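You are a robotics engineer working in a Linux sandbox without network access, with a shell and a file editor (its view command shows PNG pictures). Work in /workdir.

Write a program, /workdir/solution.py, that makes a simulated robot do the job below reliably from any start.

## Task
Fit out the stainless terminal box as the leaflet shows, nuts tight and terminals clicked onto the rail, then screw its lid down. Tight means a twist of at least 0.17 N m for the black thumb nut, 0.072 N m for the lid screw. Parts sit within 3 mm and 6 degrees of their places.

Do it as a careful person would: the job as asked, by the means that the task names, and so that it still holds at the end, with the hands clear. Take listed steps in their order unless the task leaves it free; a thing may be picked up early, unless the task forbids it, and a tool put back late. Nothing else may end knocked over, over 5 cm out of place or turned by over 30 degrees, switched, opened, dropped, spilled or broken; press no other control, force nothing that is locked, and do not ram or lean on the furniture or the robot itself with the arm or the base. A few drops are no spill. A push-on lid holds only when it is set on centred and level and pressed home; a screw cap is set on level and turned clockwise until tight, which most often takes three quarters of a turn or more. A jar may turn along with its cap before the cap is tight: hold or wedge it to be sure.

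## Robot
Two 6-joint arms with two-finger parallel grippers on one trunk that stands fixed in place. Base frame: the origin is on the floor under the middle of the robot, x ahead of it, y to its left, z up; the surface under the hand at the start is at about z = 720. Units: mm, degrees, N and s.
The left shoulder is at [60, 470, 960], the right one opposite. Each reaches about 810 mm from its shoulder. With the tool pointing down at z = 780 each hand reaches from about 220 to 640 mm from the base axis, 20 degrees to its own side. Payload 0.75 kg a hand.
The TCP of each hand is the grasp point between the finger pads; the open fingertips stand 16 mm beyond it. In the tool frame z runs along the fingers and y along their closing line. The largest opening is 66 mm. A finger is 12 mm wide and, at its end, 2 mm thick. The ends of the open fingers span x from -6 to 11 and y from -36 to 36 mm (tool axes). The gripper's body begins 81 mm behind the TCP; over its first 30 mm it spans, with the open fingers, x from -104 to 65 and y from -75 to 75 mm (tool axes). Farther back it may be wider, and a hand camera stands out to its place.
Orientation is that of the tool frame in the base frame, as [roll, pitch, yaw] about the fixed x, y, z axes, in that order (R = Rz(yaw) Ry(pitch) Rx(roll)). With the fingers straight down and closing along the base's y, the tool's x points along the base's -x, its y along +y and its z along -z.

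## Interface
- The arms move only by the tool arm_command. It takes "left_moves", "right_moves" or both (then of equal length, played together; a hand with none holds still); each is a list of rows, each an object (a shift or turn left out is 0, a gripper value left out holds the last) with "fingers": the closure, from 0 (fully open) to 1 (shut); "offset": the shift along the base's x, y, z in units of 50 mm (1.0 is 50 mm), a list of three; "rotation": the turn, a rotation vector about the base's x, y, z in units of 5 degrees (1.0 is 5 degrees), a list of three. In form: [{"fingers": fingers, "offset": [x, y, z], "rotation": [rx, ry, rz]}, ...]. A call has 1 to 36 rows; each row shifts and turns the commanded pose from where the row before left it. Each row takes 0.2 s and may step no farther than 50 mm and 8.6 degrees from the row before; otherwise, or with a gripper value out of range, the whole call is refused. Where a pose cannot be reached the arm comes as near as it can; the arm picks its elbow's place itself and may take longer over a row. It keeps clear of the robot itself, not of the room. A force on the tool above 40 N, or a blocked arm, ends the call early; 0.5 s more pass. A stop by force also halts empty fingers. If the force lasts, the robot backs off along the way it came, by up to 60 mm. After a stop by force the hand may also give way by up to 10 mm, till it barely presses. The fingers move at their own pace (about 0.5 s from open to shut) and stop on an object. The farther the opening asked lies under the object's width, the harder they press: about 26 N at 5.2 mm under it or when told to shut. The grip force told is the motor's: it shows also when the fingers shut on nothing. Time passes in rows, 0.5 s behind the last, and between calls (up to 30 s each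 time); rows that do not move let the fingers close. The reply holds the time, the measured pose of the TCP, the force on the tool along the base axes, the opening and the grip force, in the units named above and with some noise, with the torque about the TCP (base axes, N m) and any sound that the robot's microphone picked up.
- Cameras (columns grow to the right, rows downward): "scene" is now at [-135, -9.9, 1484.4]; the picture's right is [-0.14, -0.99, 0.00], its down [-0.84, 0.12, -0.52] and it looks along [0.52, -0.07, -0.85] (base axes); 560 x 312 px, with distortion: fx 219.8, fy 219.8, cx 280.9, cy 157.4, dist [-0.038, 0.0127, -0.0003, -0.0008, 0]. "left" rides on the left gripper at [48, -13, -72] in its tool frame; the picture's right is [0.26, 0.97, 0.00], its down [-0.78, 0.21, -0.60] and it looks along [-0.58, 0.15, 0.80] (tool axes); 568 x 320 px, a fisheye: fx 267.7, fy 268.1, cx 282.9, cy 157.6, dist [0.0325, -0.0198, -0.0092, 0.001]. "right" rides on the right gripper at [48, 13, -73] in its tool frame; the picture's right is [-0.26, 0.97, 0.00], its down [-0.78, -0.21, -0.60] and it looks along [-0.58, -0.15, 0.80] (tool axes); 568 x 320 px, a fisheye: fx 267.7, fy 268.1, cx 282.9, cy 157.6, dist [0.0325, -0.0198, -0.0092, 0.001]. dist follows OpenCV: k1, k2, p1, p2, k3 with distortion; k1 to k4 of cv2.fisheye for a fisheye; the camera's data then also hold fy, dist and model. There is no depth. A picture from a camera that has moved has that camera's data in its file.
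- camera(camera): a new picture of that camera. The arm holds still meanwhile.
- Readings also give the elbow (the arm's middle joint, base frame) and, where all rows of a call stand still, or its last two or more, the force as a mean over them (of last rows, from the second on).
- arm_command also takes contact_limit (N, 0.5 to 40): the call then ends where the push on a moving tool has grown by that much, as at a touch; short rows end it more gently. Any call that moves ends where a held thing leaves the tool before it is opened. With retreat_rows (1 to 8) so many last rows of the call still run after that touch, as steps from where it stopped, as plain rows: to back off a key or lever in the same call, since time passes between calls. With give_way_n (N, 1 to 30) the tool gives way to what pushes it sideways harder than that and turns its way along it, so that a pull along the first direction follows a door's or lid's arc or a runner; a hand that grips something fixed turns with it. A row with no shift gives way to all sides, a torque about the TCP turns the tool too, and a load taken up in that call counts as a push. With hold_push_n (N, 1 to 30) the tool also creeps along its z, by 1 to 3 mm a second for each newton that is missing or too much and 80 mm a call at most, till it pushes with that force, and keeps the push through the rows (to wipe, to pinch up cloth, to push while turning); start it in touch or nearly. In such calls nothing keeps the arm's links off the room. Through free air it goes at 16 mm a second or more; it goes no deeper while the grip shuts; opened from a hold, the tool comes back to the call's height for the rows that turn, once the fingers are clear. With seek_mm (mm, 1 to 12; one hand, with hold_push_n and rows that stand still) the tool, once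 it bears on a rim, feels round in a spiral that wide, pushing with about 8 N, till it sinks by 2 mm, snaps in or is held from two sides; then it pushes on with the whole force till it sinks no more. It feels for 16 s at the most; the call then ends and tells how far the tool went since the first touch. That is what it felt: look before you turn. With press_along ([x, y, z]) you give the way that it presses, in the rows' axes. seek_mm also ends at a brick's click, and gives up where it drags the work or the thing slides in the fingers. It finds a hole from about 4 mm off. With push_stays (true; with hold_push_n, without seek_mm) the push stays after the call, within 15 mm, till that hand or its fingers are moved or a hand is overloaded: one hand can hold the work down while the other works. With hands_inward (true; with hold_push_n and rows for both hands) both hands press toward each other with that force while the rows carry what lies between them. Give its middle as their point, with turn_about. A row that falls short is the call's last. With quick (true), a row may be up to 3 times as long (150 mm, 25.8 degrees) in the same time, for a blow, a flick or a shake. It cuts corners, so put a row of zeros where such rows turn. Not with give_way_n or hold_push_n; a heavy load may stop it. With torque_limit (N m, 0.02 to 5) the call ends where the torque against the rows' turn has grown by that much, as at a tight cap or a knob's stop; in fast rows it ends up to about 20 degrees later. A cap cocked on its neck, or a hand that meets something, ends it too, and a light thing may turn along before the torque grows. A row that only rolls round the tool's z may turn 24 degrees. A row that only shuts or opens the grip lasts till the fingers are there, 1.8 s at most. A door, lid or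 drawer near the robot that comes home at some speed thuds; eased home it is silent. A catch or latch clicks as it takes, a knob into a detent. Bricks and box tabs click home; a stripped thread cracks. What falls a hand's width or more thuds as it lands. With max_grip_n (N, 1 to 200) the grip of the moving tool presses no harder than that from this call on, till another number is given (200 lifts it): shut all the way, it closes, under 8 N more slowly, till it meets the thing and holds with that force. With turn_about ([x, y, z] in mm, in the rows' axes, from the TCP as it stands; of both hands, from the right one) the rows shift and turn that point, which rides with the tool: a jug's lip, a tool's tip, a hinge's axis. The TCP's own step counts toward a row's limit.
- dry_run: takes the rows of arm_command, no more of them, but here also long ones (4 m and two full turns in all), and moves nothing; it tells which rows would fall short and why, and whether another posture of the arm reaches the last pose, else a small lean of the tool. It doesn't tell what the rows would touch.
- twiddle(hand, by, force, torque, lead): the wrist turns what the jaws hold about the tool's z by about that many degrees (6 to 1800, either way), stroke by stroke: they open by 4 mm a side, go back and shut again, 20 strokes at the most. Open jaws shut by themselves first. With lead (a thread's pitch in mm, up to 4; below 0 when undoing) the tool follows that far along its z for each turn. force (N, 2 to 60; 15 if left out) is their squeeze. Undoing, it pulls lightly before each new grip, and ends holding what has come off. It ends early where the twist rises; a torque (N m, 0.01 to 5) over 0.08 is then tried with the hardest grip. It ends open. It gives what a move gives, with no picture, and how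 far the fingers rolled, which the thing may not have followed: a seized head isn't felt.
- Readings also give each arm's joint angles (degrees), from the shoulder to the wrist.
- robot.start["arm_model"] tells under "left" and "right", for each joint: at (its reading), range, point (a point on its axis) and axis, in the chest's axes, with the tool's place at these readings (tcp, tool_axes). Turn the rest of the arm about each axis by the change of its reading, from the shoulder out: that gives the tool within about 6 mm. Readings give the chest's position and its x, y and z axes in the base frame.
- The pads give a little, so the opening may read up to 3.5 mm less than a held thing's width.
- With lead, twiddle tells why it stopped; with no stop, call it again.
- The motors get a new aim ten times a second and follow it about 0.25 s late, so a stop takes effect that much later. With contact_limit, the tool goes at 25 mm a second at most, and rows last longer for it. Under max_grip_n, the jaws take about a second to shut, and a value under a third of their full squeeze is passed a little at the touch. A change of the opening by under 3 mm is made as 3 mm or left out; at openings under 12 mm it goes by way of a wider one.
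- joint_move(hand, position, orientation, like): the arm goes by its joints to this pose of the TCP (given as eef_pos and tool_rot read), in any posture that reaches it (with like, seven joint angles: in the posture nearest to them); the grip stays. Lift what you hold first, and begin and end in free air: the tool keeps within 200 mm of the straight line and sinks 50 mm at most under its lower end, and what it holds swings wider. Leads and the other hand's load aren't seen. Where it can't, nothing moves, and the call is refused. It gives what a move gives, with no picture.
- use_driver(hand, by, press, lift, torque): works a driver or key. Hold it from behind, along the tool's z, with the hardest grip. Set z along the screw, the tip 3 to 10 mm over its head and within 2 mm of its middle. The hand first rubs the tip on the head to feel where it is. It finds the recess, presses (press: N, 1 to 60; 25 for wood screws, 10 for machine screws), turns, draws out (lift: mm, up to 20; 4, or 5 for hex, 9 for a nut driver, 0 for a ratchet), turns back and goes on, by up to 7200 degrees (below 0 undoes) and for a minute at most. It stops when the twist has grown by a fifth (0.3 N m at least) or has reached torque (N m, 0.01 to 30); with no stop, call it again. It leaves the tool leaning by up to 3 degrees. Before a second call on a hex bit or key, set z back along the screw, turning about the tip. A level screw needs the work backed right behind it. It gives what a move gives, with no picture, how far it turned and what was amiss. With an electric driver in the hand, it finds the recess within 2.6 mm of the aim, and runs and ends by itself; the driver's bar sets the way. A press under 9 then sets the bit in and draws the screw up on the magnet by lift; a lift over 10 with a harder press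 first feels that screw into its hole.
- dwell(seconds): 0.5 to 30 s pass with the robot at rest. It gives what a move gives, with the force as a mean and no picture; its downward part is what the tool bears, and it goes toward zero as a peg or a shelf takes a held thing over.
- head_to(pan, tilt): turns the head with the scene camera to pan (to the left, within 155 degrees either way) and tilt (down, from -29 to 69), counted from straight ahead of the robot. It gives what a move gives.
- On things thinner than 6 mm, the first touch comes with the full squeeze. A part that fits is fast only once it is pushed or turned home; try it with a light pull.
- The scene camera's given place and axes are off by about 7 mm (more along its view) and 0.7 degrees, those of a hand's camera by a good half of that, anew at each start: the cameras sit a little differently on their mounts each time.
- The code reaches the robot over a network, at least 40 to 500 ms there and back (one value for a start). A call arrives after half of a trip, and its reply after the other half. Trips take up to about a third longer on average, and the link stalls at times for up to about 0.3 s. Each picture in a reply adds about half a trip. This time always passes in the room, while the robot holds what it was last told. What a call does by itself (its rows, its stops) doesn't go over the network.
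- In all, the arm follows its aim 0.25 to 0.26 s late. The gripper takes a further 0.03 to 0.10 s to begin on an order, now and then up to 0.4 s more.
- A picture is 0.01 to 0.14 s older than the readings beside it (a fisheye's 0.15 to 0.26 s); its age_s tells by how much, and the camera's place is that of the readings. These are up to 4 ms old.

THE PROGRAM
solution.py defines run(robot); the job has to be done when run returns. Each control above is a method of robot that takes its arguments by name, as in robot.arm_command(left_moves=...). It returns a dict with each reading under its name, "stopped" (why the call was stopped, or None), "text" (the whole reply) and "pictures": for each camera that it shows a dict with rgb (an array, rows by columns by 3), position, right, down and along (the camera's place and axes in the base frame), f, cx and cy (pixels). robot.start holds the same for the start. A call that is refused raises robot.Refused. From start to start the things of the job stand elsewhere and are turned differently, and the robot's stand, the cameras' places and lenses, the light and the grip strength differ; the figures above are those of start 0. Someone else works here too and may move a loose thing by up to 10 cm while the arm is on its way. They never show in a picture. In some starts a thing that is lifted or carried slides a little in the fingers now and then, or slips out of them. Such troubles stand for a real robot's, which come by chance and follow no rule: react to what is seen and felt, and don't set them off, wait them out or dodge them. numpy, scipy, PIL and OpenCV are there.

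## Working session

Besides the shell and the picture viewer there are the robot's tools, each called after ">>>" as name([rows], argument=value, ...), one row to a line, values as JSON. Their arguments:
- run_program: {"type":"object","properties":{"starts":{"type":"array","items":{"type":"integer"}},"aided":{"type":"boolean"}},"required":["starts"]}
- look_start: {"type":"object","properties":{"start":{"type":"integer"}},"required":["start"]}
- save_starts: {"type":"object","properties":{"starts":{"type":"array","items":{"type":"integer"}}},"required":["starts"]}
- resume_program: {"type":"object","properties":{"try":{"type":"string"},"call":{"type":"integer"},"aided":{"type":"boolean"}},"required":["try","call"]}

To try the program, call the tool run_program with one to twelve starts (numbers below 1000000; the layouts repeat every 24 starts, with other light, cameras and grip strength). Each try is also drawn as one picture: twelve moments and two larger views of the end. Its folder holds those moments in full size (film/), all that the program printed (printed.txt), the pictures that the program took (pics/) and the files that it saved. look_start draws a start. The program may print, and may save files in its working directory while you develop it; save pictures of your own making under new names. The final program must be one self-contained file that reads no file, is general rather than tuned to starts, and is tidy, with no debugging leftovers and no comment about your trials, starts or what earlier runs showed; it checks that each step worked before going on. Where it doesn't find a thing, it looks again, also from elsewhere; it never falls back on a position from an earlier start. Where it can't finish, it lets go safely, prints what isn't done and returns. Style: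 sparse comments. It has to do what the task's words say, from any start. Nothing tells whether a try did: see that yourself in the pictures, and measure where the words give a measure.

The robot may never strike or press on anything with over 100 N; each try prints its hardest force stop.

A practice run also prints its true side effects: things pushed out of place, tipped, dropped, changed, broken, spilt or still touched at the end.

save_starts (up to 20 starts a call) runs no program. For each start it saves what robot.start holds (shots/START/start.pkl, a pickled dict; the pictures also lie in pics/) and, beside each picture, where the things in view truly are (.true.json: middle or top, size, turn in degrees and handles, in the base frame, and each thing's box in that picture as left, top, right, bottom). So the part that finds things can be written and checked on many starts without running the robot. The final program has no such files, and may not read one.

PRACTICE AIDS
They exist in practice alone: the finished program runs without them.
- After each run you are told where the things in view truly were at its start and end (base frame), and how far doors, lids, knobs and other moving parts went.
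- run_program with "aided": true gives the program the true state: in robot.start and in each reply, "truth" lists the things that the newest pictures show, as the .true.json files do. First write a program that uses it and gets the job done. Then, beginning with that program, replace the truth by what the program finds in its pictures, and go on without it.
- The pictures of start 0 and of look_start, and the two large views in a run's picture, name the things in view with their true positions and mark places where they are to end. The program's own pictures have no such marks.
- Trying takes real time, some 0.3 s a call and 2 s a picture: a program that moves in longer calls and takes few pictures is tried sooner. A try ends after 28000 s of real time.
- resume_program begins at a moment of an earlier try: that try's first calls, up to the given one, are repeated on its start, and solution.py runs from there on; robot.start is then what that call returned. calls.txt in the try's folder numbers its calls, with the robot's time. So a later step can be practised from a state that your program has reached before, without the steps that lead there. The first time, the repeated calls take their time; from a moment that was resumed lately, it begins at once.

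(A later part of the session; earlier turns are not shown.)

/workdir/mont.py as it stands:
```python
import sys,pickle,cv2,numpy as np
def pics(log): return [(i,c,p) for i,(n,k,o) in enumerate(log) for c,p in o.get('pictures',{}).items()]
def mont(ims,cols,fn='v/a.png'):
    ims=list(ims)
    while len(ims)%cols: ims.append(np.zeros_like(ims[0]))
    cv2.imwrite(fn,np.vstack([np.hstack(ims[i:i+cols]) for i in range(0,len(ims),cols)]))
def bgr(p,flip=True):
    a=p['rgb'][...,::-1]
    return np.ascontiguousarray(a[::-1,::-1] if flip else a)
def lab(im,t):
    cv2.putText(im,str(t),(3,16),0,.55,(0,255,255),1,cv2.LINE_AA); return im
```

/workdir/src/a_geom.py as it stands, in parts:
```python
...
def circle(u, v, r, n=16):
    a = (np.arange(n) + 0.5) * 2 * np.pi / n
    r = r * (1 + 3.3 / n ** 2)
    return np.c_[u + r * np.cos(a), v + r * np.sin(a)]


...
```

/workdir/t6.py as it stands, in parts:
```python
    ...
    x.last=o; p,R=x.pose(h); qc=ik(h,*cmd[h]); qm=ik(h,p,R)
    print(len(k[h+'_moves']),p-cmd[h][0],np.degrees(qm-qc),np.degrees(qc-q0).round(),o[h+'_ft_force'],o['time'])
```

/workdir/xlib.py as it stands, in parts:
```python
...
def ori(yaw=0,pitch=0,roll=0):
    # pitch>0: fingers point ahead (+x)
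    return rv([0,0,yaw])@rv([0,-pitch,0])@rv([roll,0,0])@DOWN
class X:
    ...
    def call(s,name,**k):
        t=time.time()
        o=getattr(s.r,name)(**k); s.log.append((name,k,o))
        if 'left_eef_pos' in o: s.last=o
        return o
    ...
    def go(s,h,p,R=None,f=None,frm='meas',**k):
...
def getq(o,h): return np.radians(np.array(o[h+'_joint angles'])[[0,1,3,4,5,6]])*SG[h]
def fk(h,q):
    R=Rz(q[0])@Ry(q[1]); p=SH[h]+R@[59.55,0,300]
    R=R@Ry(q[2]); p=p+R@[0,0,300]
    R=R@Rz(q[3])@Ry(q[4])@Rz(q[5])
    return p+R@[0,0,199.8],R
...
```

```bash
cd /workdir && cat > id1.py <<'E'
from xlib import *
from mont import mont
def qmeas(o,h):
    q=getq(o,h); p=np.array(o[h+'_eef_pos']); R=Rot.from_euler('xyz',o[h+'_tool_rot'],degrees=True).as_matrix()
    def res(x):
        p1,R1=fk(h,x); return np.r_[(p1-p)/.06,Rot.from_matrix(R1@R.T).as_rotvec(degrees=True)/.03,np.degrees(x-q)/.03]
    x=q.copy(); r=res(x); J=np.stack([(res(x+e*1e-5)-r)/1e-5 for e in np.eye(6)],1); x=x-np.linalg.lstsq(J,r,rcond=None)[0]
    return np.degrees(x),res(x)
if __name__=='__main__':
  ims=[]
  for s in (0,7):
    rec=pickle.load(open(f'runs/007_start{s}/rec.pkl','rb'))
    for h in('left','right'):
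        Q=np.array([qmeas(o,h)[0] for t,seq,o in rec]); RS=np.array([qmeas(o,h)[1] for t,seq,o in rec]); print(s,h,'res',RS.std(0),RS.mean(0))
        C=[];c=None
        for t,seq,o in rec:
            if seq: c=np.degrees(seq[-1][h])
            C.append(c)
        C=np.array(C); n=len(rec)//2
        for k in (0,n):
            print([rec[k+i][2]['time'] for i in range(9)]); 
            if s==0: print((Q-C)[k:k+9].T)
            for j in range(6):
                im=np.full((200,260,3),255,np.uint8); c0=C[k+1,j]-.5
                f=lambda a,b:(int(170+70*a),int(100-70*b))
                for g in np.arange(-2,2,.5): cv2.line(im,f(g,-2),f(g,2),(210,210,210)); cv2.line(im,f(-3,g),f(3,g),(210,210,210) if g else (0,0,0))
                P=[f(C[i,j]-c0,Q[i,j]-c0) for i in range(k,k+40)]
                P=[(x,int(100+(y-100)*.7)) for x,y in P]
                for a,b in zip(P,P[1:]): cv2.line(im,a,b,(255,0,0),1,cv2.LINE_AA); cv2.circle(im,b,2,(0,0,255),-1)
                cv2.rectangle(im,(0,0),(259,199),0); ims.append(im)
  mont(ims,6)
E
python3 id1.py
```

```text
0 left res [0.45 0.43 0.44 1.21 0.91 0.84 0.93 1.1  1.01 0.68 0.69 0.57] [ 0.15  0.02  0.01 -0.1   0.7  -0.54  0.17 -0.25 -0.04 -0.18 -0.22 -0.6 ]
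[19.1, 20.0, 21.1, 22.2, 23.2, 24.8, 27.4, 31.9, 40.5]
[[ 0.99  0.23  0.23  0.24  0.26  0.25  0.27  0.3   0.38]
 [ 0.39 -1.11 -0.99 -0.99 -0.98 -0.93 -0.91 -0.87 -0.85]
 [ 0.9   0.37  0.39  0.43  0.45  0.45  0.54  0.58  0.69]
 [-9.22 -7.78 -7.9  -7.89 -7.89 -7.89 -7.91 -7.91 -7.93]
 [ 1.02  0.71  0.69  0.7   0.69  0.71  0.61  0.63  0.64]
 [ 9.7   8.14  8.12  8.12  8.13  8.12  8.1   8.12  8.21]]
[140.5, 141.4, 142.4, 143.5, 144.6, 146.2, 148.7, 153.3, 161.8]
[[ 0.12 -0.48 -0.47 -0.46 -0.48 -0.46 -0.47 -0.42 -0.37]
 [-0.73 -2.11 -2.09 -2.09 -2.04 -2.03 -2.02 -2.06 -1.92]
 [ 1.02  0.55  0.59  0.61  0.61  0.66  0.7   0.8   0.82]
 [ 0.92  0.38  0.4   0.4   0.39  0.38  0.38  0.39  0.41]
 [ 0.79  0.31  0.32  0.32  0.29  0.3   0.29  0.31  0.32]
 [-0.5  -0.73 -0.73 -0.73 -0.73 -0.72 -0.72 -0.7  -0.63]]
0 right res [0.47 0.39 0.28 0.94 0.95 0.76 0.93 0.97 0.87 0.91 0.76 0.59] [ 0.05 -0.01  0.02 -0.21  0.29  0.5  -0.31 -0.14 -0.12  0.23 -0.19  0.53]
[19.1, 20.0, 21.1, 22.2, 23.2, 24.8, 27.4, 31.9, 40.5]
[[ 0.15 -0.16 -0.17 -0.16 -0.17 -0.16 -0.16 -0.15 -0.12]
 [ 0.82 -0.69 -0.62 -0.59 -0.53 -0.52 -0.47 -0.45 -0.36]
 [ 1.74  0.63  0.66  0.66  0.64  0.66  0.64  0.66  0.69]
 [ 0.08 -0.23 -0.2  -0.21 -0.22 -0.22 -0.18 -0.21 -0.17]
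 [-0.72 -0.5  -0.4  -0.39 -0.32 -0.33 -0.31 -0.29 -0.29]
 [ 0.42 -0.29 -0.29 -0.29 -0.29 -0.29 -0.3  -0.28 -0.18]]
[140.5, 141.4, 142.4, 143.5, 144.6, 146.2, 148.7, 153.3, 161.8]
[[-0.28 -0.6  -0.61 -0.6  -0.61 -0.58 -0.58 -0.58 -0.58]
 [ 1.78  0.41  0.53  0.56  0.57  0.61  0.62  0.65  0.79]
 [-0.14 -0.97 -0.95 -0.95 -0.94 -0.93 -0.87 -0.84 -0.9 ]
 [ 0.21 -0.26 -0.09 -0.08 -0.08 -0.06 -0.05 -0.06 -0.03]
 [ 1.95  1.53  1.93  1.94  1.98  1.93  1.94  1.96  2.02]
 [ 0.55 -0.07 -0.05 -0.06 -0.07 -0.04 -0.06 -0.03 -0.03]]
7 left res [0.38 0.4  0.4  1.19 0.8  0.72 1.04 0.98 0.9  0.67 0.66 0.53] [ 0.17  0.    0.04  0.02  0.71 -0.55  0.17 -0.15  0.08 -0.24 -0.21 -0.62]
[22.9, 23.8, 24.9, 26.1, 27.3, 28.9, 31.6, 36.3, 45.0]
[156.2, 157.1, 158.4, 159.6, 160.8, 162.4, 165.1, 169.7, 178.4]
7 right res [0.46 0.38 0.28 1.04 0.96 0.77 0.97 1.01 0.9  0.95 0.8  0.64] [ 0.18  0.03 -0.02 -0.36  0.32  0.61 -0.18 -0.35 -0.01  0.41 -0.03  0.63]
[22.9, 23.8, 24.9, 26.1, 27.3, 28.9, 31.6, 36.3, 45.0]
[156.2, 157.1, 158.4, 159.6, 160.8, 162.4, 165.1, 169.7, 178.4]
```

View /workdir/v/a.png

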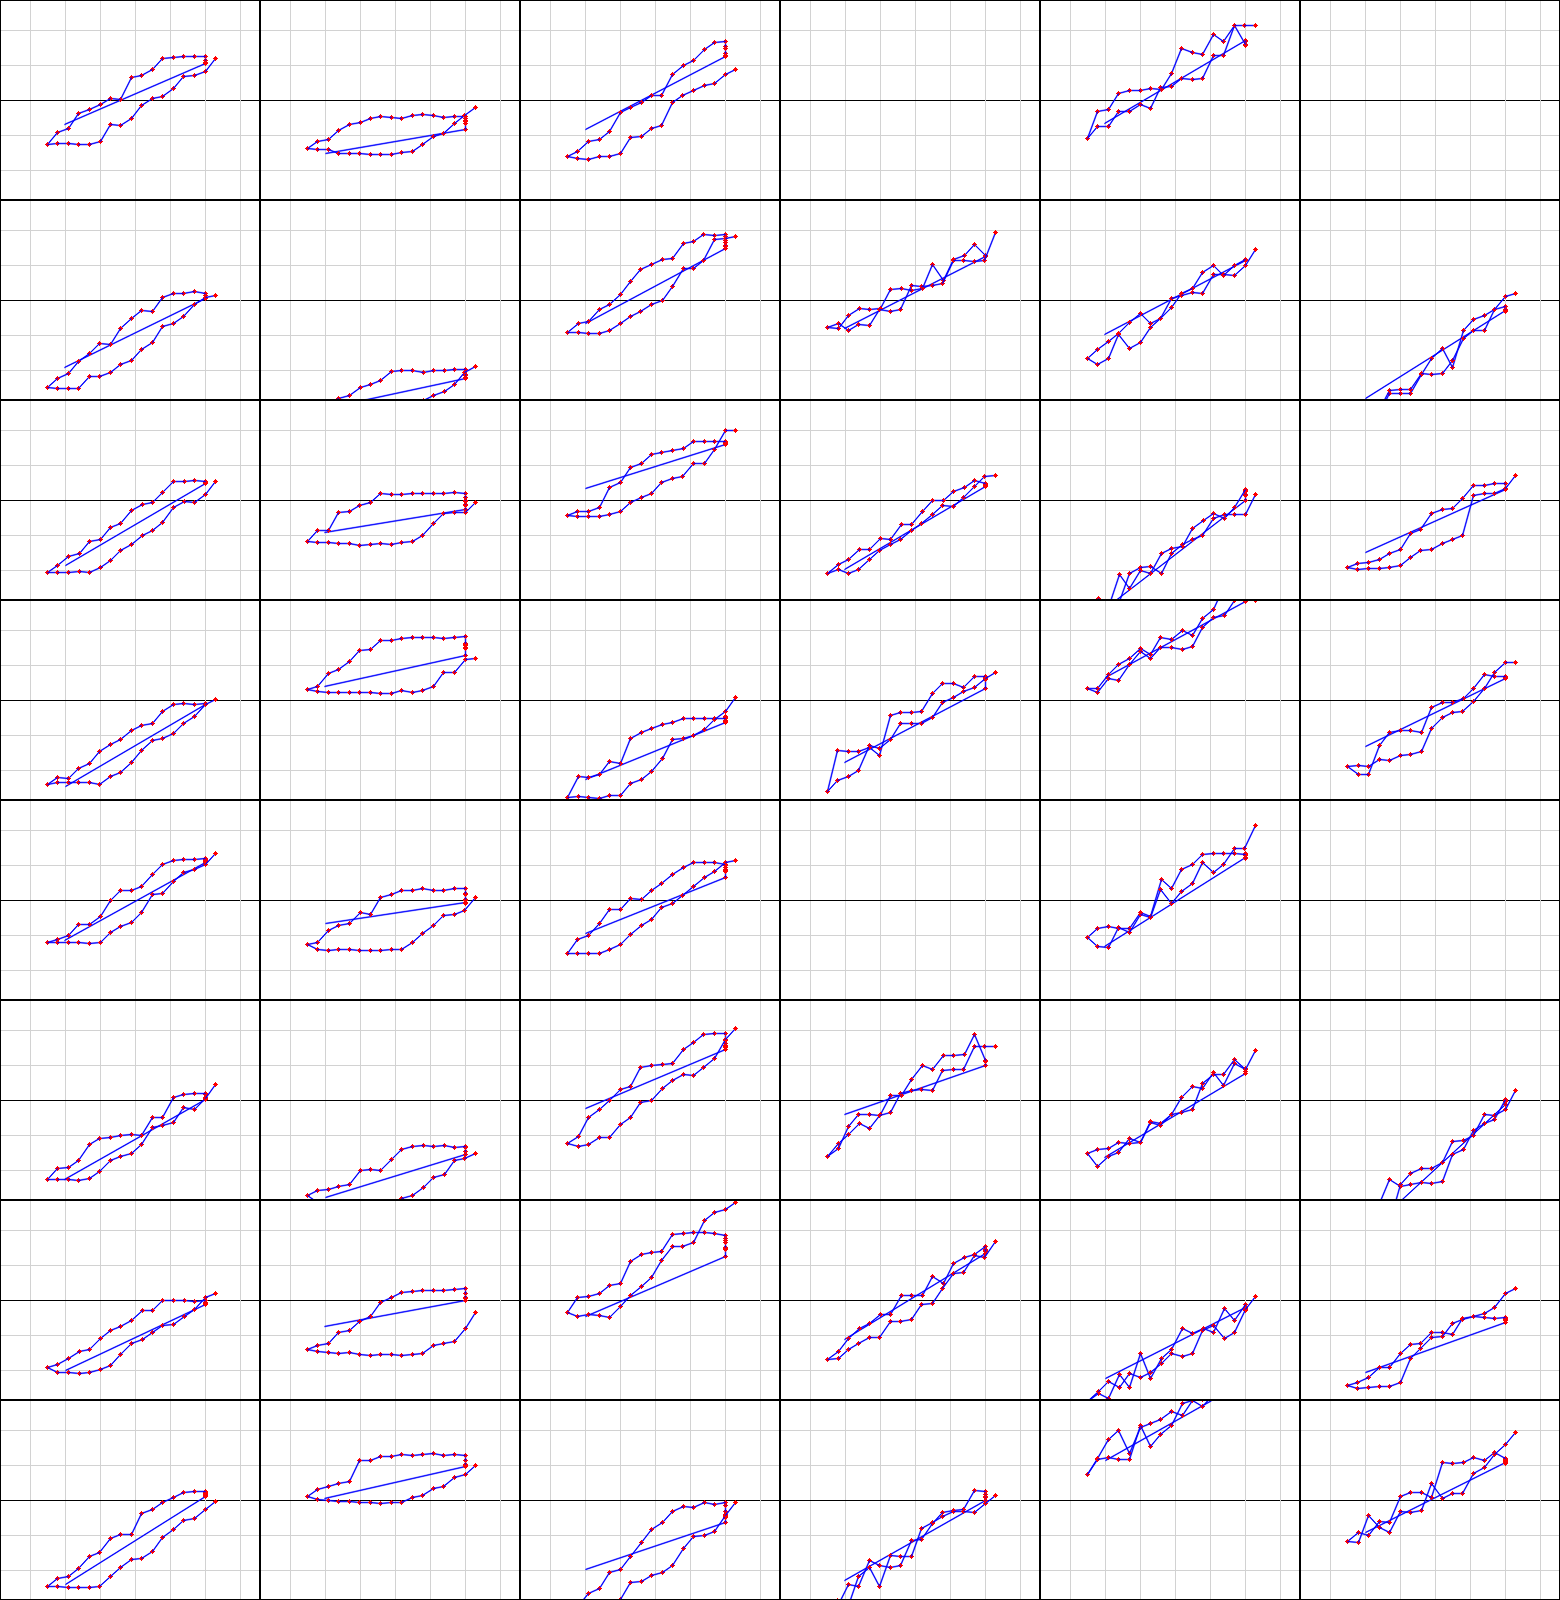

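```bash
cd /workdir && cat > id2.py <<'E'
from id1 import *
def jac(h,q):
    p,R=fk(h,q); J=[]
    for e in np.eye(6):
        p1,R1=fk(h,q+e*1e-5); J.append(np.r_[(p1-p)/1e-5/1000,Rot.from_matrix(R1@R.T).as_rotvec()/1e-5])
    return np.array(J).T
if __name__=='__main__':
  ims=[]
  for s in (0,7):
    rec=pickle.load(open(f'runs/007_start{s}/rec.pkl','rb'))
    for h in('left','right'):
        Q=np.array([qmeas(o,h)[0] for t,seq,o in rec]); C=[];c=None
        for t,seq,o in rec:
            if seq: c=np.degrees(seq[-1][h])
            C.append(c)
        C=np.array(C); n=len(rec)//2
        TQ=np.array([jac(h,np.radians(q)).T@np.r_[o[h+'_ft_force'],o[h+'_torque']] for q,(t,seq,o) in zip(Q,rec)])
        for k in (0,n):
            for j in range(6):
                im=np.full((200,260,3),255,np.uint8); e=(C-Q)[k:k+n,j]; m=np.median(e); sc=[25,25,30,300,300,600][j]
                f=lambda a,b:(int(130+100*(a-m)),int(100-sc*b))
                for g in np.arange(-12,12,.5): cv2.line(im,f(g,-20),f(g,20),(210,210,210) if g else 0)
                cv2.line(im,(0,100),(260,100),0)
                for i in range(n): cv2.circle(im,f(e[i],TQ[k+i,j]),2,{'stair':(0,0,255),'pulse':(255,0,0),'dither':(0,160,0)}.get(rec[k+i][0],(0,0,0)),-1)
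                cv2.rectangle(im,(0,0),(259,199),0); cv2.putText(im,'%.2f'%m,(3,14),0,.5,0); ims.append(im)
  mont(ims,6)
E
python3 id2.py
```

```text
(no output)
```

View /workdir/v/a.png

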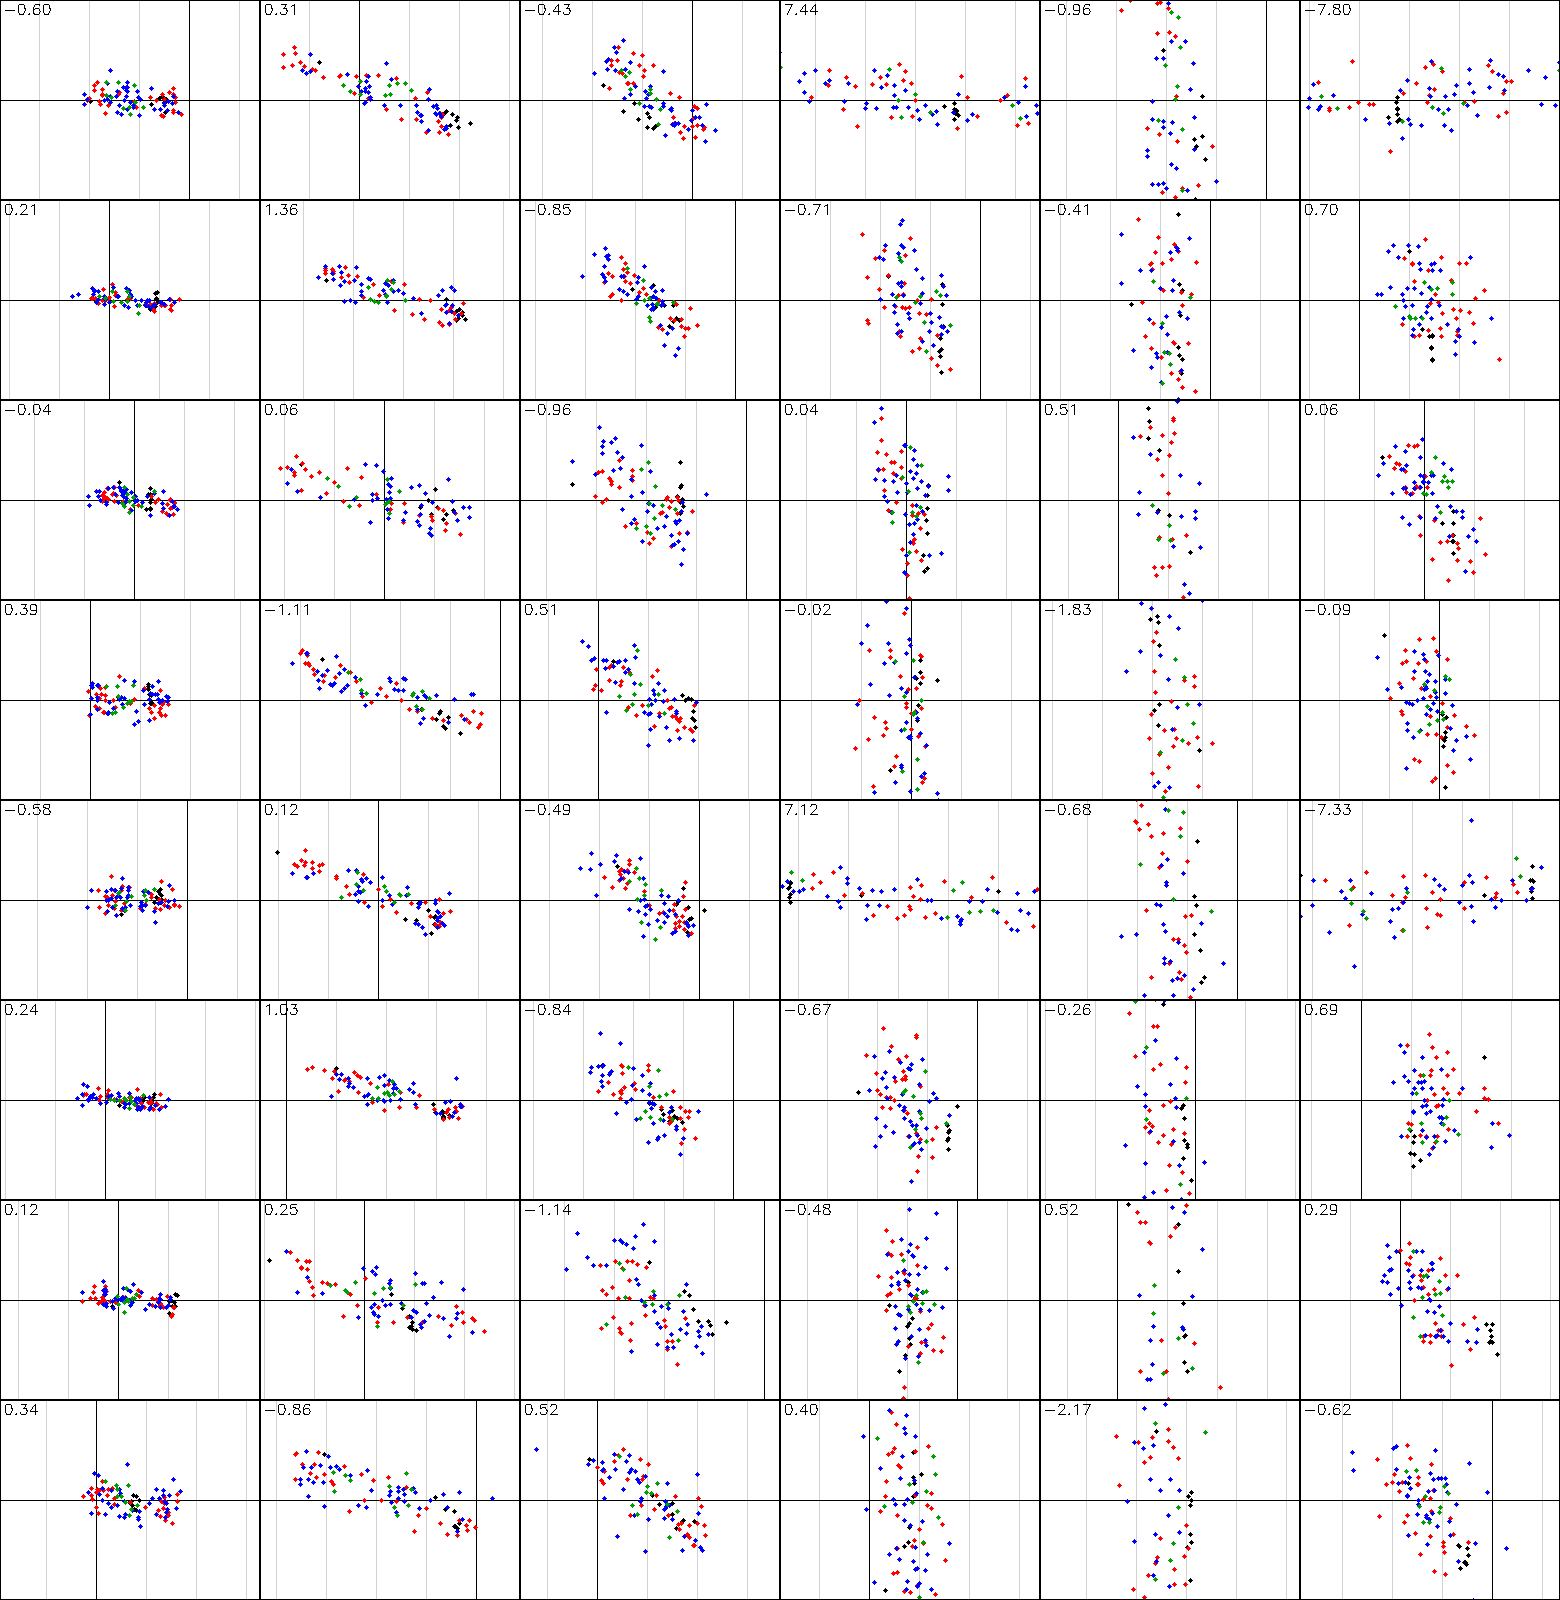

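```bash
cd /workdir && cat > id3.py <<'E'
from id2 import *
np.set_printoptions(precision=2,suppress=True,linewidth=200)
for s in (0,7):
    rec=pickle.load(open(f'runs/007_start{s}/rec.pkl','rb')); n=len(rec)//2
    for h,k in(('right',0),('left',n)):
        print(s,h)
        for i in range(k+14,k+40):
            t,seq,o=rec[i]; q=qmeas(o,h)[0]; c=seq[-1][h]; p,R=fk(h,c); p1,R1=fk(h,np.radians(q))
            if s==0 or h=='right': print(np.degrees(c)-q,p-p1,Rot.from_matrix(R@R1.T).as_rotvec(degrees=True),o[h+'_ft_force'],o['time'])
E
python3 id3.py
```

```text
0 right
[-0.29 -0.5  -1.37 -0.15  0.55 -0.19] [ 6.66  1.99 11.2 ] [ 0.8  -1.06 -0.06] [-1.4, -0.5, -1.1] 45.5
[-0.32 -0.65 -1.47 -0.04  0.44 -0.27] [ 7.47  2.83 13.11] [ 1.12 -1.26 -0.04] [-0.9, -0.8, -2.0] 46.2
[-0.22 -0.82 -1.43 -0.2   0.39 -0.1 ] [ 7.34  3.23 14.44] [ 1.12 -1.49 -0.06] [-0.8, 0.1, -2.7] 47.0
[-0.28 -0.79 -1.5  -0.05  0.66 -0.16] [ 6.91  2.67 14.56] [ 1.06 -1.23 -0.12] [1.4, 1.8, -2.7] 47.8
[-0.2  -0.88 -1.35 -0.21  0.43  0.02] [ 6.78  2.87 14.7 ] [ 1.06 -1.46 -0.15] [1.1, 1.0, -3.6] 48.5
[-0.3  -0.9  -1.4  -0.13  0.66 -0.05] [ 6.84  2.   15.2 ] [ 1.01 -1.3  -0.22] [1.7, 1.7, -2.5] 49.3
[-0.21 -1.03 -1.14 -0.28  0.21 -0.07] [ 6.88  2.44 15.19] [ 1.11 -1.63 -0.05] [-1.2, -0.4, -2.3] 50.0
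[-0.31 -0.82 -1.21 -0.23  0.74 -0.18] [ 5.97  0.62 13.62] [ 0.69 -1.11 -0.08] [3.0, 3.2, -1.6] 50.8
[-0.27 -0.96 -1.34 -0.28  0.41 -0.3 ] [ 7.37  2.07 15.71] [ 1.05 -1.6   0.11] [0.5, 0.7, -2.6] 51.5
[-0.27 -0.89 -1.43 -0.25  0.62 -0.35] [ 6.94  1.84 15.56] [ 0.93 -1.44  0.14] [1.4, 2.6, -2.3] 52.4
[-0.11 -0.73 -1.27 -0.18  0.68 -0.18] [ 4.93  2.25 13.13] [ 0.74 -1.1   0.11] [0.2, 0.2, -2.0] 53.2
[ 0.05 -0.58 -1.1   0.06  0.74 -0.05] [ 2.51  3.06 10.81] [ 0.66 -0.66  0.06] [3.2, 2.2, -1.1] 53.9
[ 0.17 -0.4  -0.97  0.12  0.78  0.11] [0.83 3.33 8.51] [ 0.48 -0.36  0.01] [4.2, 4.0, -0.9] 54.7
[ 0.32 -0.25 -0.86  0.07  0.36  0.24] [0.53 4.75 6.62] [ 0.57 -0.51  0.06] [1.9, 0.0, 0.3] 55.6
[ 0.39 -0.07 -0.77  0.03  0.38  0.33] [-0.38  4.51  4.45] [ 0.34 -0.31  0.04] [1.6, -0.3, -0.4] 56.3
[ 0.4   0.07 -0.8   0.06  0.51  0.33] [-0.9   4.38  3.4 ] [ 0.21 -0.12  0.05] [-0.4, -1.0, 0.8] 57.1
[ 0.34  0.19 -0.75  0.11  0.8   0.34] [-1.69  3.02  1.93] [-0.08  0.26 -0.05] [3.4, 2.4, 0.9] 57.8
[ 0.36  0.35 -0.68  0.08  0.54  0.46] [-1.54  3.32  0.21] [-0.08  0.21 -0.13] [0.4, 0.1, 1.0] 58.6
[ 0.33  0.47 -0.75  0.08  0.52  0.49] [-1.23  3.29 -0.54] [-0.11  0.24 -0.19] [-0.1, -1.9, 1.4] 59.4
[ 0.37  0.6  -0.68  0.06  0.56  0.56] [-1.88  2.99 -1.94] [-0.27  0.39 -0.22] [-1.0, -0.9, 1.0] 60.1
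[ 0.36  0.62 -0.58  0.02  0.61  0.62] [-2.3   2.3  -2.65] [-0.43  0.49 -0.26] [2.2, 0.9, 1.3] 60.9
[ 0.21  0.54 -0.68  0.18  0.44 -0.04] [-0.88  2.57 -1.47] [-0.08  0.34  0.19] [-0.4, -0.8, 0.7] 61.6
[ 0.24  0.48 -0.54  0.15  0.5   0.09] [-1.61  2.1  -1.64] [-0.21  0.42  0.11] [-0.2, -0.4, 1.6] 62.4
[ 0.4   0.61 -0.67  0.09  0.65  0.23] [-2.48  2.94 -2.08] [-0.35  0.48  0.15] [1.5, 1.0, 2.1] 63.2
[ 0.39  0.77 -0.93  0.02  0.81  0.29] [-1.84  3.04 -2.22] [-0.44  0.48  0.1 ] [2.0, 0.9, 2.3] 63.9
[ 0.28  0.71 -0.79  0.16  0.54  0.16] [-1.34  2.89 -2.42] [-0.22  0.44  0.07] [-0.5, -1.9, 1.3] 64.7
0 left
[-0.17  1.04 -1.22 -0.63 -0.53  0.6 ] [ 4.44 -7.34 -1.74] [-0.78 -0.26 -0.28] [-0.4, 0.4, -2.4] 166.7
[-0.17  0.92 -1.27 -0.75 -0.4   0.66] [ 4.39 -7.64 -0.91] [-0.85 -0.23 -0.25] [0.2, 0.5, -3.6] 167.4
[-0.12  0.95 -1.31 -0.92 -0.32  0.82] [ 4.27 -7.72 -0.92] [-0.88 -0.11 -0.23] [-0.1, 0.4, -1.7] 168.2
[ 0.06  0.88 -1.23 -1.06 -0.37  1.07] [ 4.61 -7.   -0.73] [-0.97 -0.09 -0.21] [1.3, -0.3, -3.0] 169.0
[-0.1   0.8  -1.1  -0.82 -0.73  0.92] [ 4.67 -7.66 -0.6 ] [-1.07 -0.42 -0.4 ] [-1.4, 0.9, -3.0] 169.7
[-0.06  0.8  -1.05 -0.96 -0.69  0.76] [ 4.24 -7.35 -0.75] [-1.08 -0.28 -0.09] [1.1, 0.7, -3.2] 170.5
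[-0.03  0.71 -1.11 -1.13 -0.61  1.  ] [ 4.38 -7.8  -0.01] [-1.19 -0.26 -0.18] [-0.5, 0.7, -3.6] 171.3
[ 0.05  0.72 -1.01 -1.13 -0.59  1.16] [ 4.13 -6.85 -0.35] [-1.1  -0.19 -0.26] [-0.7, -0.4, -3.3] 172.1
[ 0.    0.78 -1.1  -1.01 -0.58  1.01] [ 4.44 -7.23 -0.36] [-1.06 -0.24 -0.24] [0.1, 0.2, -3.4] 172.9
[ 0.04  0.72 -1.08 -1.18 -0.56  1.25] [ 4.23 -7.28 -0.02] [-1.14 -0.19 -0.33] [0.8, 1.9, -2.9] 173.7
[ 0.22  0.94 -0.92 -1.12 -0.29  1.4 ] [ 3.14 -4.54 -2.08] [-0.64  0.24 -0.34] [0.5, -0.6, -2.9] 174.5
[ 0.36  1.09 -0.76 -0.81 -0.25  0.79] [ 3.03 -2.29 -3.59] [-0.29  0.39  0.18] [1.7, -2.4, -1.8] 175.3
[ 0.52  1.26 -0.6  -0.79 -0.6   0.94] [ 3.42 -1.33 -5.09] [-0.29  0.35  0.17] [0.1, -0.6, -1.0] 176.0
[ 0.41  1.41 -0.53 -0.61 -0.16  0.71] [ 1.47  0.2  -6.36] [0.24 0.76 0.17] [1.0, -1.8, 0.7] 176.9
[ 0.57  1.59 -0.51 -0.8  -0.14  0.83] [ 1.28  1.04 -7.5 ] [0.3  1.01 0.34] [1.4, -2.3, 0.9] 177.6
[ 0.62  1.71 -0.49 -0.62 -0.28  0.98] [ 1.81  1.53 -8.18] [0.38 0.91 0.11] [0.5, -1.6, 1.7] 178.4
[ 0.62  1.86 -0.47 -0.49 -0.32  0.81] [ 1.62  2.   -9.12] [0.52 0.97 0.18] [-0.2, -1.8, 2.2] 179.3
[ 0.7   1.87 -0.44 -0.85 -0.58  0.97] [ 1.83  1.34 -9.25] [0.21 0.97 0.37] [0.1, -0.1, 0.9] 180.1
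[ 0.61  1.89 -0.38 -0.68 -0.49  1.1 ] [ 1.09  1.82 -9.53] [0.4  1.02 0.03] [-0.4, -1.2, 2.7] 180.8
[ 0.61  1.96 -0.53 -0.54 -0.4   0.98] [ 1.7   1.6  -9.36] [0.46 0.97 0.04] [0.8, -0.9, 0.7] 181.7
[ 0.45  1.96 -0.73 -0.43 -0.22  0.69] [ 1.79  0.52 -8.68] [0.49 0.92 0.08] [0.0, -1.8, 2.8] 182.5
[ 0.52  2.01 -0.59 -0.75 -0.48  0.69] [ 1.32  0.56 -9.43] [0.3  1.02 0.41] [-0.8, 0.0, 1.7] 183.2
[ 0.54  2.07 -0.61 -0.61 -0.3   0.82] [ 1.11  1.25 -9.67] [0.5  1.12 0.18] [0.3, -1.1, 1.1] 184.0
[ 0.46  2.09 -0.89 -0.43 -0.14  0.55] [ 2.12  0.21 -8.81] [0.51 0.97 0.24] [-1.0, 0.1, 0.7] 184.8
[ 0.45  1.97 -0.75 -0.3  -0.19  0.43] [ 1.88  0.78 -8.55] [0.54 0.89 0.25] [-1.4, -0.8, 0.9] 185.6
[ 0.55  2.02 -0.65 -0.71 -0.37  0.53] [ 1.31  0.75 -9.14] [0.34 1.06 0.58] [0.0, -0.7, 2.0] 186.4
7 right
[-0.17 -0.55 -1.37 -0.49  0.2   0.28] [ 7.66  2.89 11.66] [ 0.85 -1.57 -0.29] [-1.3, -1.3, -2.8] 50.3
[-0.13 -0.58 -1.52 -0.65  0.46  0.13] [ 7.63  2.7  12.68] [ 0.67 -1.61 -0.04] [0.5, 1.9, -3.5] 51.2
[-0.15 -0.63 -1.62 -0.79  0.51  0.19] [ 8.47  2.43 13.72] [ 0.64 -1.79 -0.08] [0.9, 1.2, -2.9] 52.2
[-0.23 -0.51 -1.62 -0.54  0.76  0.06] [ 7.5   1.77 12.74] [ 0.56 -1.35 -0.12] [3.0, 3.1, -1.1] 53.0
[-0.2  -0.57 -1.32 -0.7   0.1   0.1 ] [ 8.26  2.06 11.86] [ 0.73 -1.77 -0.07] [-1.8, -1.8, -2.0] 54.2
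[-0.14 -0.53 -1.45 -0.67  0.64  0.23] [ 6.8   1.59 12.08] [ 0.44 -1.4  -0.16] [3.8, 3.4, -1.8] 55.1
[-0.24 -0.64 -1.42 -0.71  0.23  0.09] [ 8.6   1.74 13.09] [ 0.74 -1.81 -0.1 ] [-1.9, -0.1, -2.3] 56.0
[-0.25 -0.55 -1.51 -0.66  0.58  0.13] [ 7.86  1.13 12.79] [ 0.54 -1.53 -0.18] [2.6, 3.2, -2.0] 56.9
[-0.28 -0.67 -1.64 -0.56  0.32  0.09] [ 9.06  2.28 14.6 ] [ 0.94 -1.83 -0.21] [-1.1, -0.6, -3.0] 57.8
[-0.36 -0.74 -1.49 -0.53  0.33  0.  ] [ 8.94  1.27 14.58] [ 0.9  -1.76 -0.21] [-0.7, -0.6, -3.6] 58.6
[-0.11 -0.55 -1.27 -0.4   0.28  0.2 ] [ 6.24  2.46 11.62] [ 0.76 -1.39 -0.2 ] [-1.5, -0.4, -2.8] 59.6
[ 0.05 -0.37 -1.14 -0.42  0.23  0.34] [4.77 3.03 9.3 ] [ 0.58 -1.21 -0.17] [0.7, 0.9, -1.5] 60.5
[ 0.2  -0.21 -0.97 -0.4   0.49  0.47] [2.33 2.82 6.9 ] [ 0.21 -0.76 -0.15] [3.4, 4.0, 0.5] 61.4
[ 0.34 -0.07 -0.79 -0.37  0.35  0.63] [0.91 3.42 4.71] [ 0.12 -0.6  -0.18] [1.4, 1.3, 0.0] 62.4
[ 0.43  0.12 -0.87 -0.24  0.58  0.7 ] [-0.37  3.82  3.25] [-0.02 -0.26 -0.21] [5.4, 4.1, 0.7] 63.3
[ 0.49  0.29 -0.92 -0.41  0.65  0.36] [-0.49  3.68  2.05] [-0.28 -0.25  0.25] [2.5, 2.5, 1.1] 64.2
[ 0.42  0.43 -0.97 -0.26  0.59  0.3 ] [-0.26  3.72  1.01] [-0.2  -0.12  0.2 ] [3.2, 2.4, 0.7] 65.1
[ 0.34  0.58 -0.99 -0.14  0.56  0.23] [-0.03  3.45 -0.23] [-0.19  0.02  0.15] [1.5, 0.6, 1.4] 66.1
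[ 0.42  0.73 -1.19 -0.29  0.76  0.35] [-0.15  3.71 -0.63] [-0.4   0.04  0.17] [0.8, -0.1, 1.1] 66.9
[ 0.42  0.87 -1.34 -0.17  0.84  0.23] [-0.24  4.19 -1.15] [-0.37  0.17  0.25] [2.7, 1.7, 1.5] 67.9
[ 0.42  0.99 -1.19 -0.32  0.53  0.3 ] [ 0.23  3.86 -2.91] [-0.44  0.03  0.23] [-0.6, -1.2, 1.9] 69.0
[ 0.56  0.98 -1.11 -0.49  0.58  0.41] [-0.72  3.99 -3.22] [-0.64  0.01  0.33] [-0.6, -1.5, 1.2] 69.9
[ 0.55  1.1  -1.43 -0.37  0.99  0.48] [-0.9   4.2  -2.73] [-0.71  0.25  0.21] [2.5, 1.3, 1.2] 70.7
[ 0.54  1.2  -1.44 -0.54  1.03  0.51] [-0.67  3.51 -3.59] [-0.92  0.23  0.24] [2.1, 0.1, 2.2] 71.8
[ 0.45  1.07 -1.35 -0.36  0.69  0.38] [ 0.16  4.   -2.91] [-0.54  0.07  0.2 ] [-0.9, -1.8, 1.7] 72.6
[ 0.53  0.92 -1.35 -0.53  0.59  0.41] [ 0.54  4.54 -1.54] [-0.47 -0.23  0.32] [-1.4, -3.3, 1.1] 73.5
7 left
```

```bash
cd /workdir && cat > solution.py <<'E'
import sys; sys.path.insert(0,'/workdir')
from xlib import *
def run(robot):
    x=X(robot); rec=[]; h='right'
    def do(tag,name='arm_command',**k):
        o=x.call(name,**k); rec.append((tag,k,o)); return o
    row=lambda p=(0,0,0),r=(0,0,0):{'offset':[float(v)/50 for v in p],'rotation':[float(v)/5 for v in r]}
    x.go('right',[330,-200,990],ori(0),frm='cmd'); x.go('right',[430,-140,880],ori(0),frm='cmd')
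    for i in range(8): do('zero',right_moves=[row()])
    for i in range(8): do('tiny',right_moves=[row((0,0,.01))])
    for i in range(8): do('tiny3',right_moves=[row((0,0,.01))]+[row()]*3)
    for i in range(20): do('down.7',right_moves=[row((0,0,-.7))])
    for i in range(12): do('down.7+3',right_moves=[row((0,0,-.7))]+[row()]*3)
    for i in range(12): do('down2/4',right_moves=[row((0,0,-.5))]*4)
    for i in range(8): do('down.7cl',right_moves=[row((0,0,-.7))],contact_limit=10)
    for i in range(10): do('up3',right_moves=[row((0,0,3))])
    for i in range(16): do('y.7',right_moves=[row((0,.7,0))])
    for i in range(16): do('x.7',right_moves=[row((.7,0,0))])
    for i in range(8):
        do('jm','joint_move',hand=h,position=[430+i*.7,-140,880],orientation=[180,0,180])
    for i in range(3): do('zero',right_moves=[row()])
    for i in range(3): do('gw',right_moves=[row((0,0,-1))],give_way_n=20)
    for i in range(3): do('zero',right_moves=[row()])
    for i in range(3): do('tl',right_moves=[row(r=(0,0,5))],torque_limit=1)
    for i in range(3): do('zero',right_moves=[row()])
    do('tw','twiddle',hand=h,by=360,lead=1,torque=.2)
    for i in range(3): do('zero',right_moves=[row()])
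    do('hp',right_moves=[row()]*2,hold_push_n=3,press_along=[0,0,1])
    for i in range(3): do('zero',right_moves=[row()])
    pickle.dump(rec,open('rec.pkl','wb'))
E
```

```text
(no output)
```

>>> run_program(starts=[0])

```text
start 0: the program ran to its end; ended at 140 s after 151 calls; force stops 0; side effects: none; picture: runs/008_start0/film.png
truly, at the start (base frame, mm): mounting plate middle [332.0, 290.0, 730.0], turned -96.0 degrees; terminal rail middle [292.0, -21.0, 737.0], turned -120.0 degrees; cable entry middle [613.0, 12.0, 737.0], turned 84.0 degrees; cable entry middle [597.0, -160.0, 737.0], turned -101.0 degrees; stainless lid middle [546.0, 254.0, 738.0], turned -92.0 degrees; black thumb nut middle [231.0, -281.0, 734.0], turned 161.0 degrees; black thumb nut middle [469.0, -269.0, 734.0], turned -42.0 degrees; green terminal middle [439.0, -349.0, 726.0], turned 27.0 degrees; grey terminal middle [281.0, -165.0, 726.0], turned 86.0 degrees; grey terminal middle [299.0, -256.0, 726.0], turned -145.0 degrees; grey terminal middle [212.0, -548.0, 726.0], turned -169.0 degrees; blue terminal middle [380.0, -258.0, 726.0], turned 166.0 degrees; blue terminal middle [325.0, -349.0, 726.0], turned -151.0 degrees; fuse terminal middle [488.0, -517.0, 726.0], turned -72.0 degrees; green terminal middle [343.0, -435.0, 726.0], turned 135.0 degrees; end stop middle [283.0, -523.0, 726.0], turned 142.0 degrees
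truly, at the end (base frame, mm): mounting plate middle [332.0, 290.0, 730.0], turned -96.0 degrees; terminal rail middle [292.0, -21.0, 737.0], turned -120.0 degrees; cable entry middle [613.0, 12.0, 737.0], turned 84.0 degrees; stainless lid middle [546.0, 254.0, 738.0], turned -92.0 degrees; black thumb nut middle [231.0, -281.0, 734.0], turned 161.0 degrees; black thumb nut middle [469.0, -269.0, 734.0], turned -42.0 degrees; green terminal middle [439.0, -349.0, 726.0], turned 27.0 degrees; grey terminal middle [281.0, -165.0, 726.0], turned 86.0 degrees; grey terminal middle [299.0, -256.0, 726.0], turned -145.0 degrees; blue terminal middle [380.0, -258.0, 726.0], turned 166.0 degrees; blue terminal middle [325.0, -349.0, 726.0], turned -151.0 degrees; fuse terminal middle [488.0, -517.0, 726.0], turned -72.0 degrees; green terminal middle [343.0, -435.0, 726.0], turned 135.0 degrees; end stop middle [283.0, -523.0, 726.0], turned 142.0 degrees; lid screw middle [497.0, -348.0, 723.0], turned -156.0 degrees; stainless case middle [465.0, -50.0, 757.0], turned -90.0 degrees
right go [ 330. -200.  990.] err [ 1.9 -1.3  2.4] [-0.1  0.1  0.1] F [3.1, 1.9, 1.7] None [] t 1.0
right go [ 430. -140.  880.] err [-6.2 -3.7 -2.3] [-0.3  0.4  0.1] F [-5.2, -4.0, 0.3] None [] t 2.6
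```

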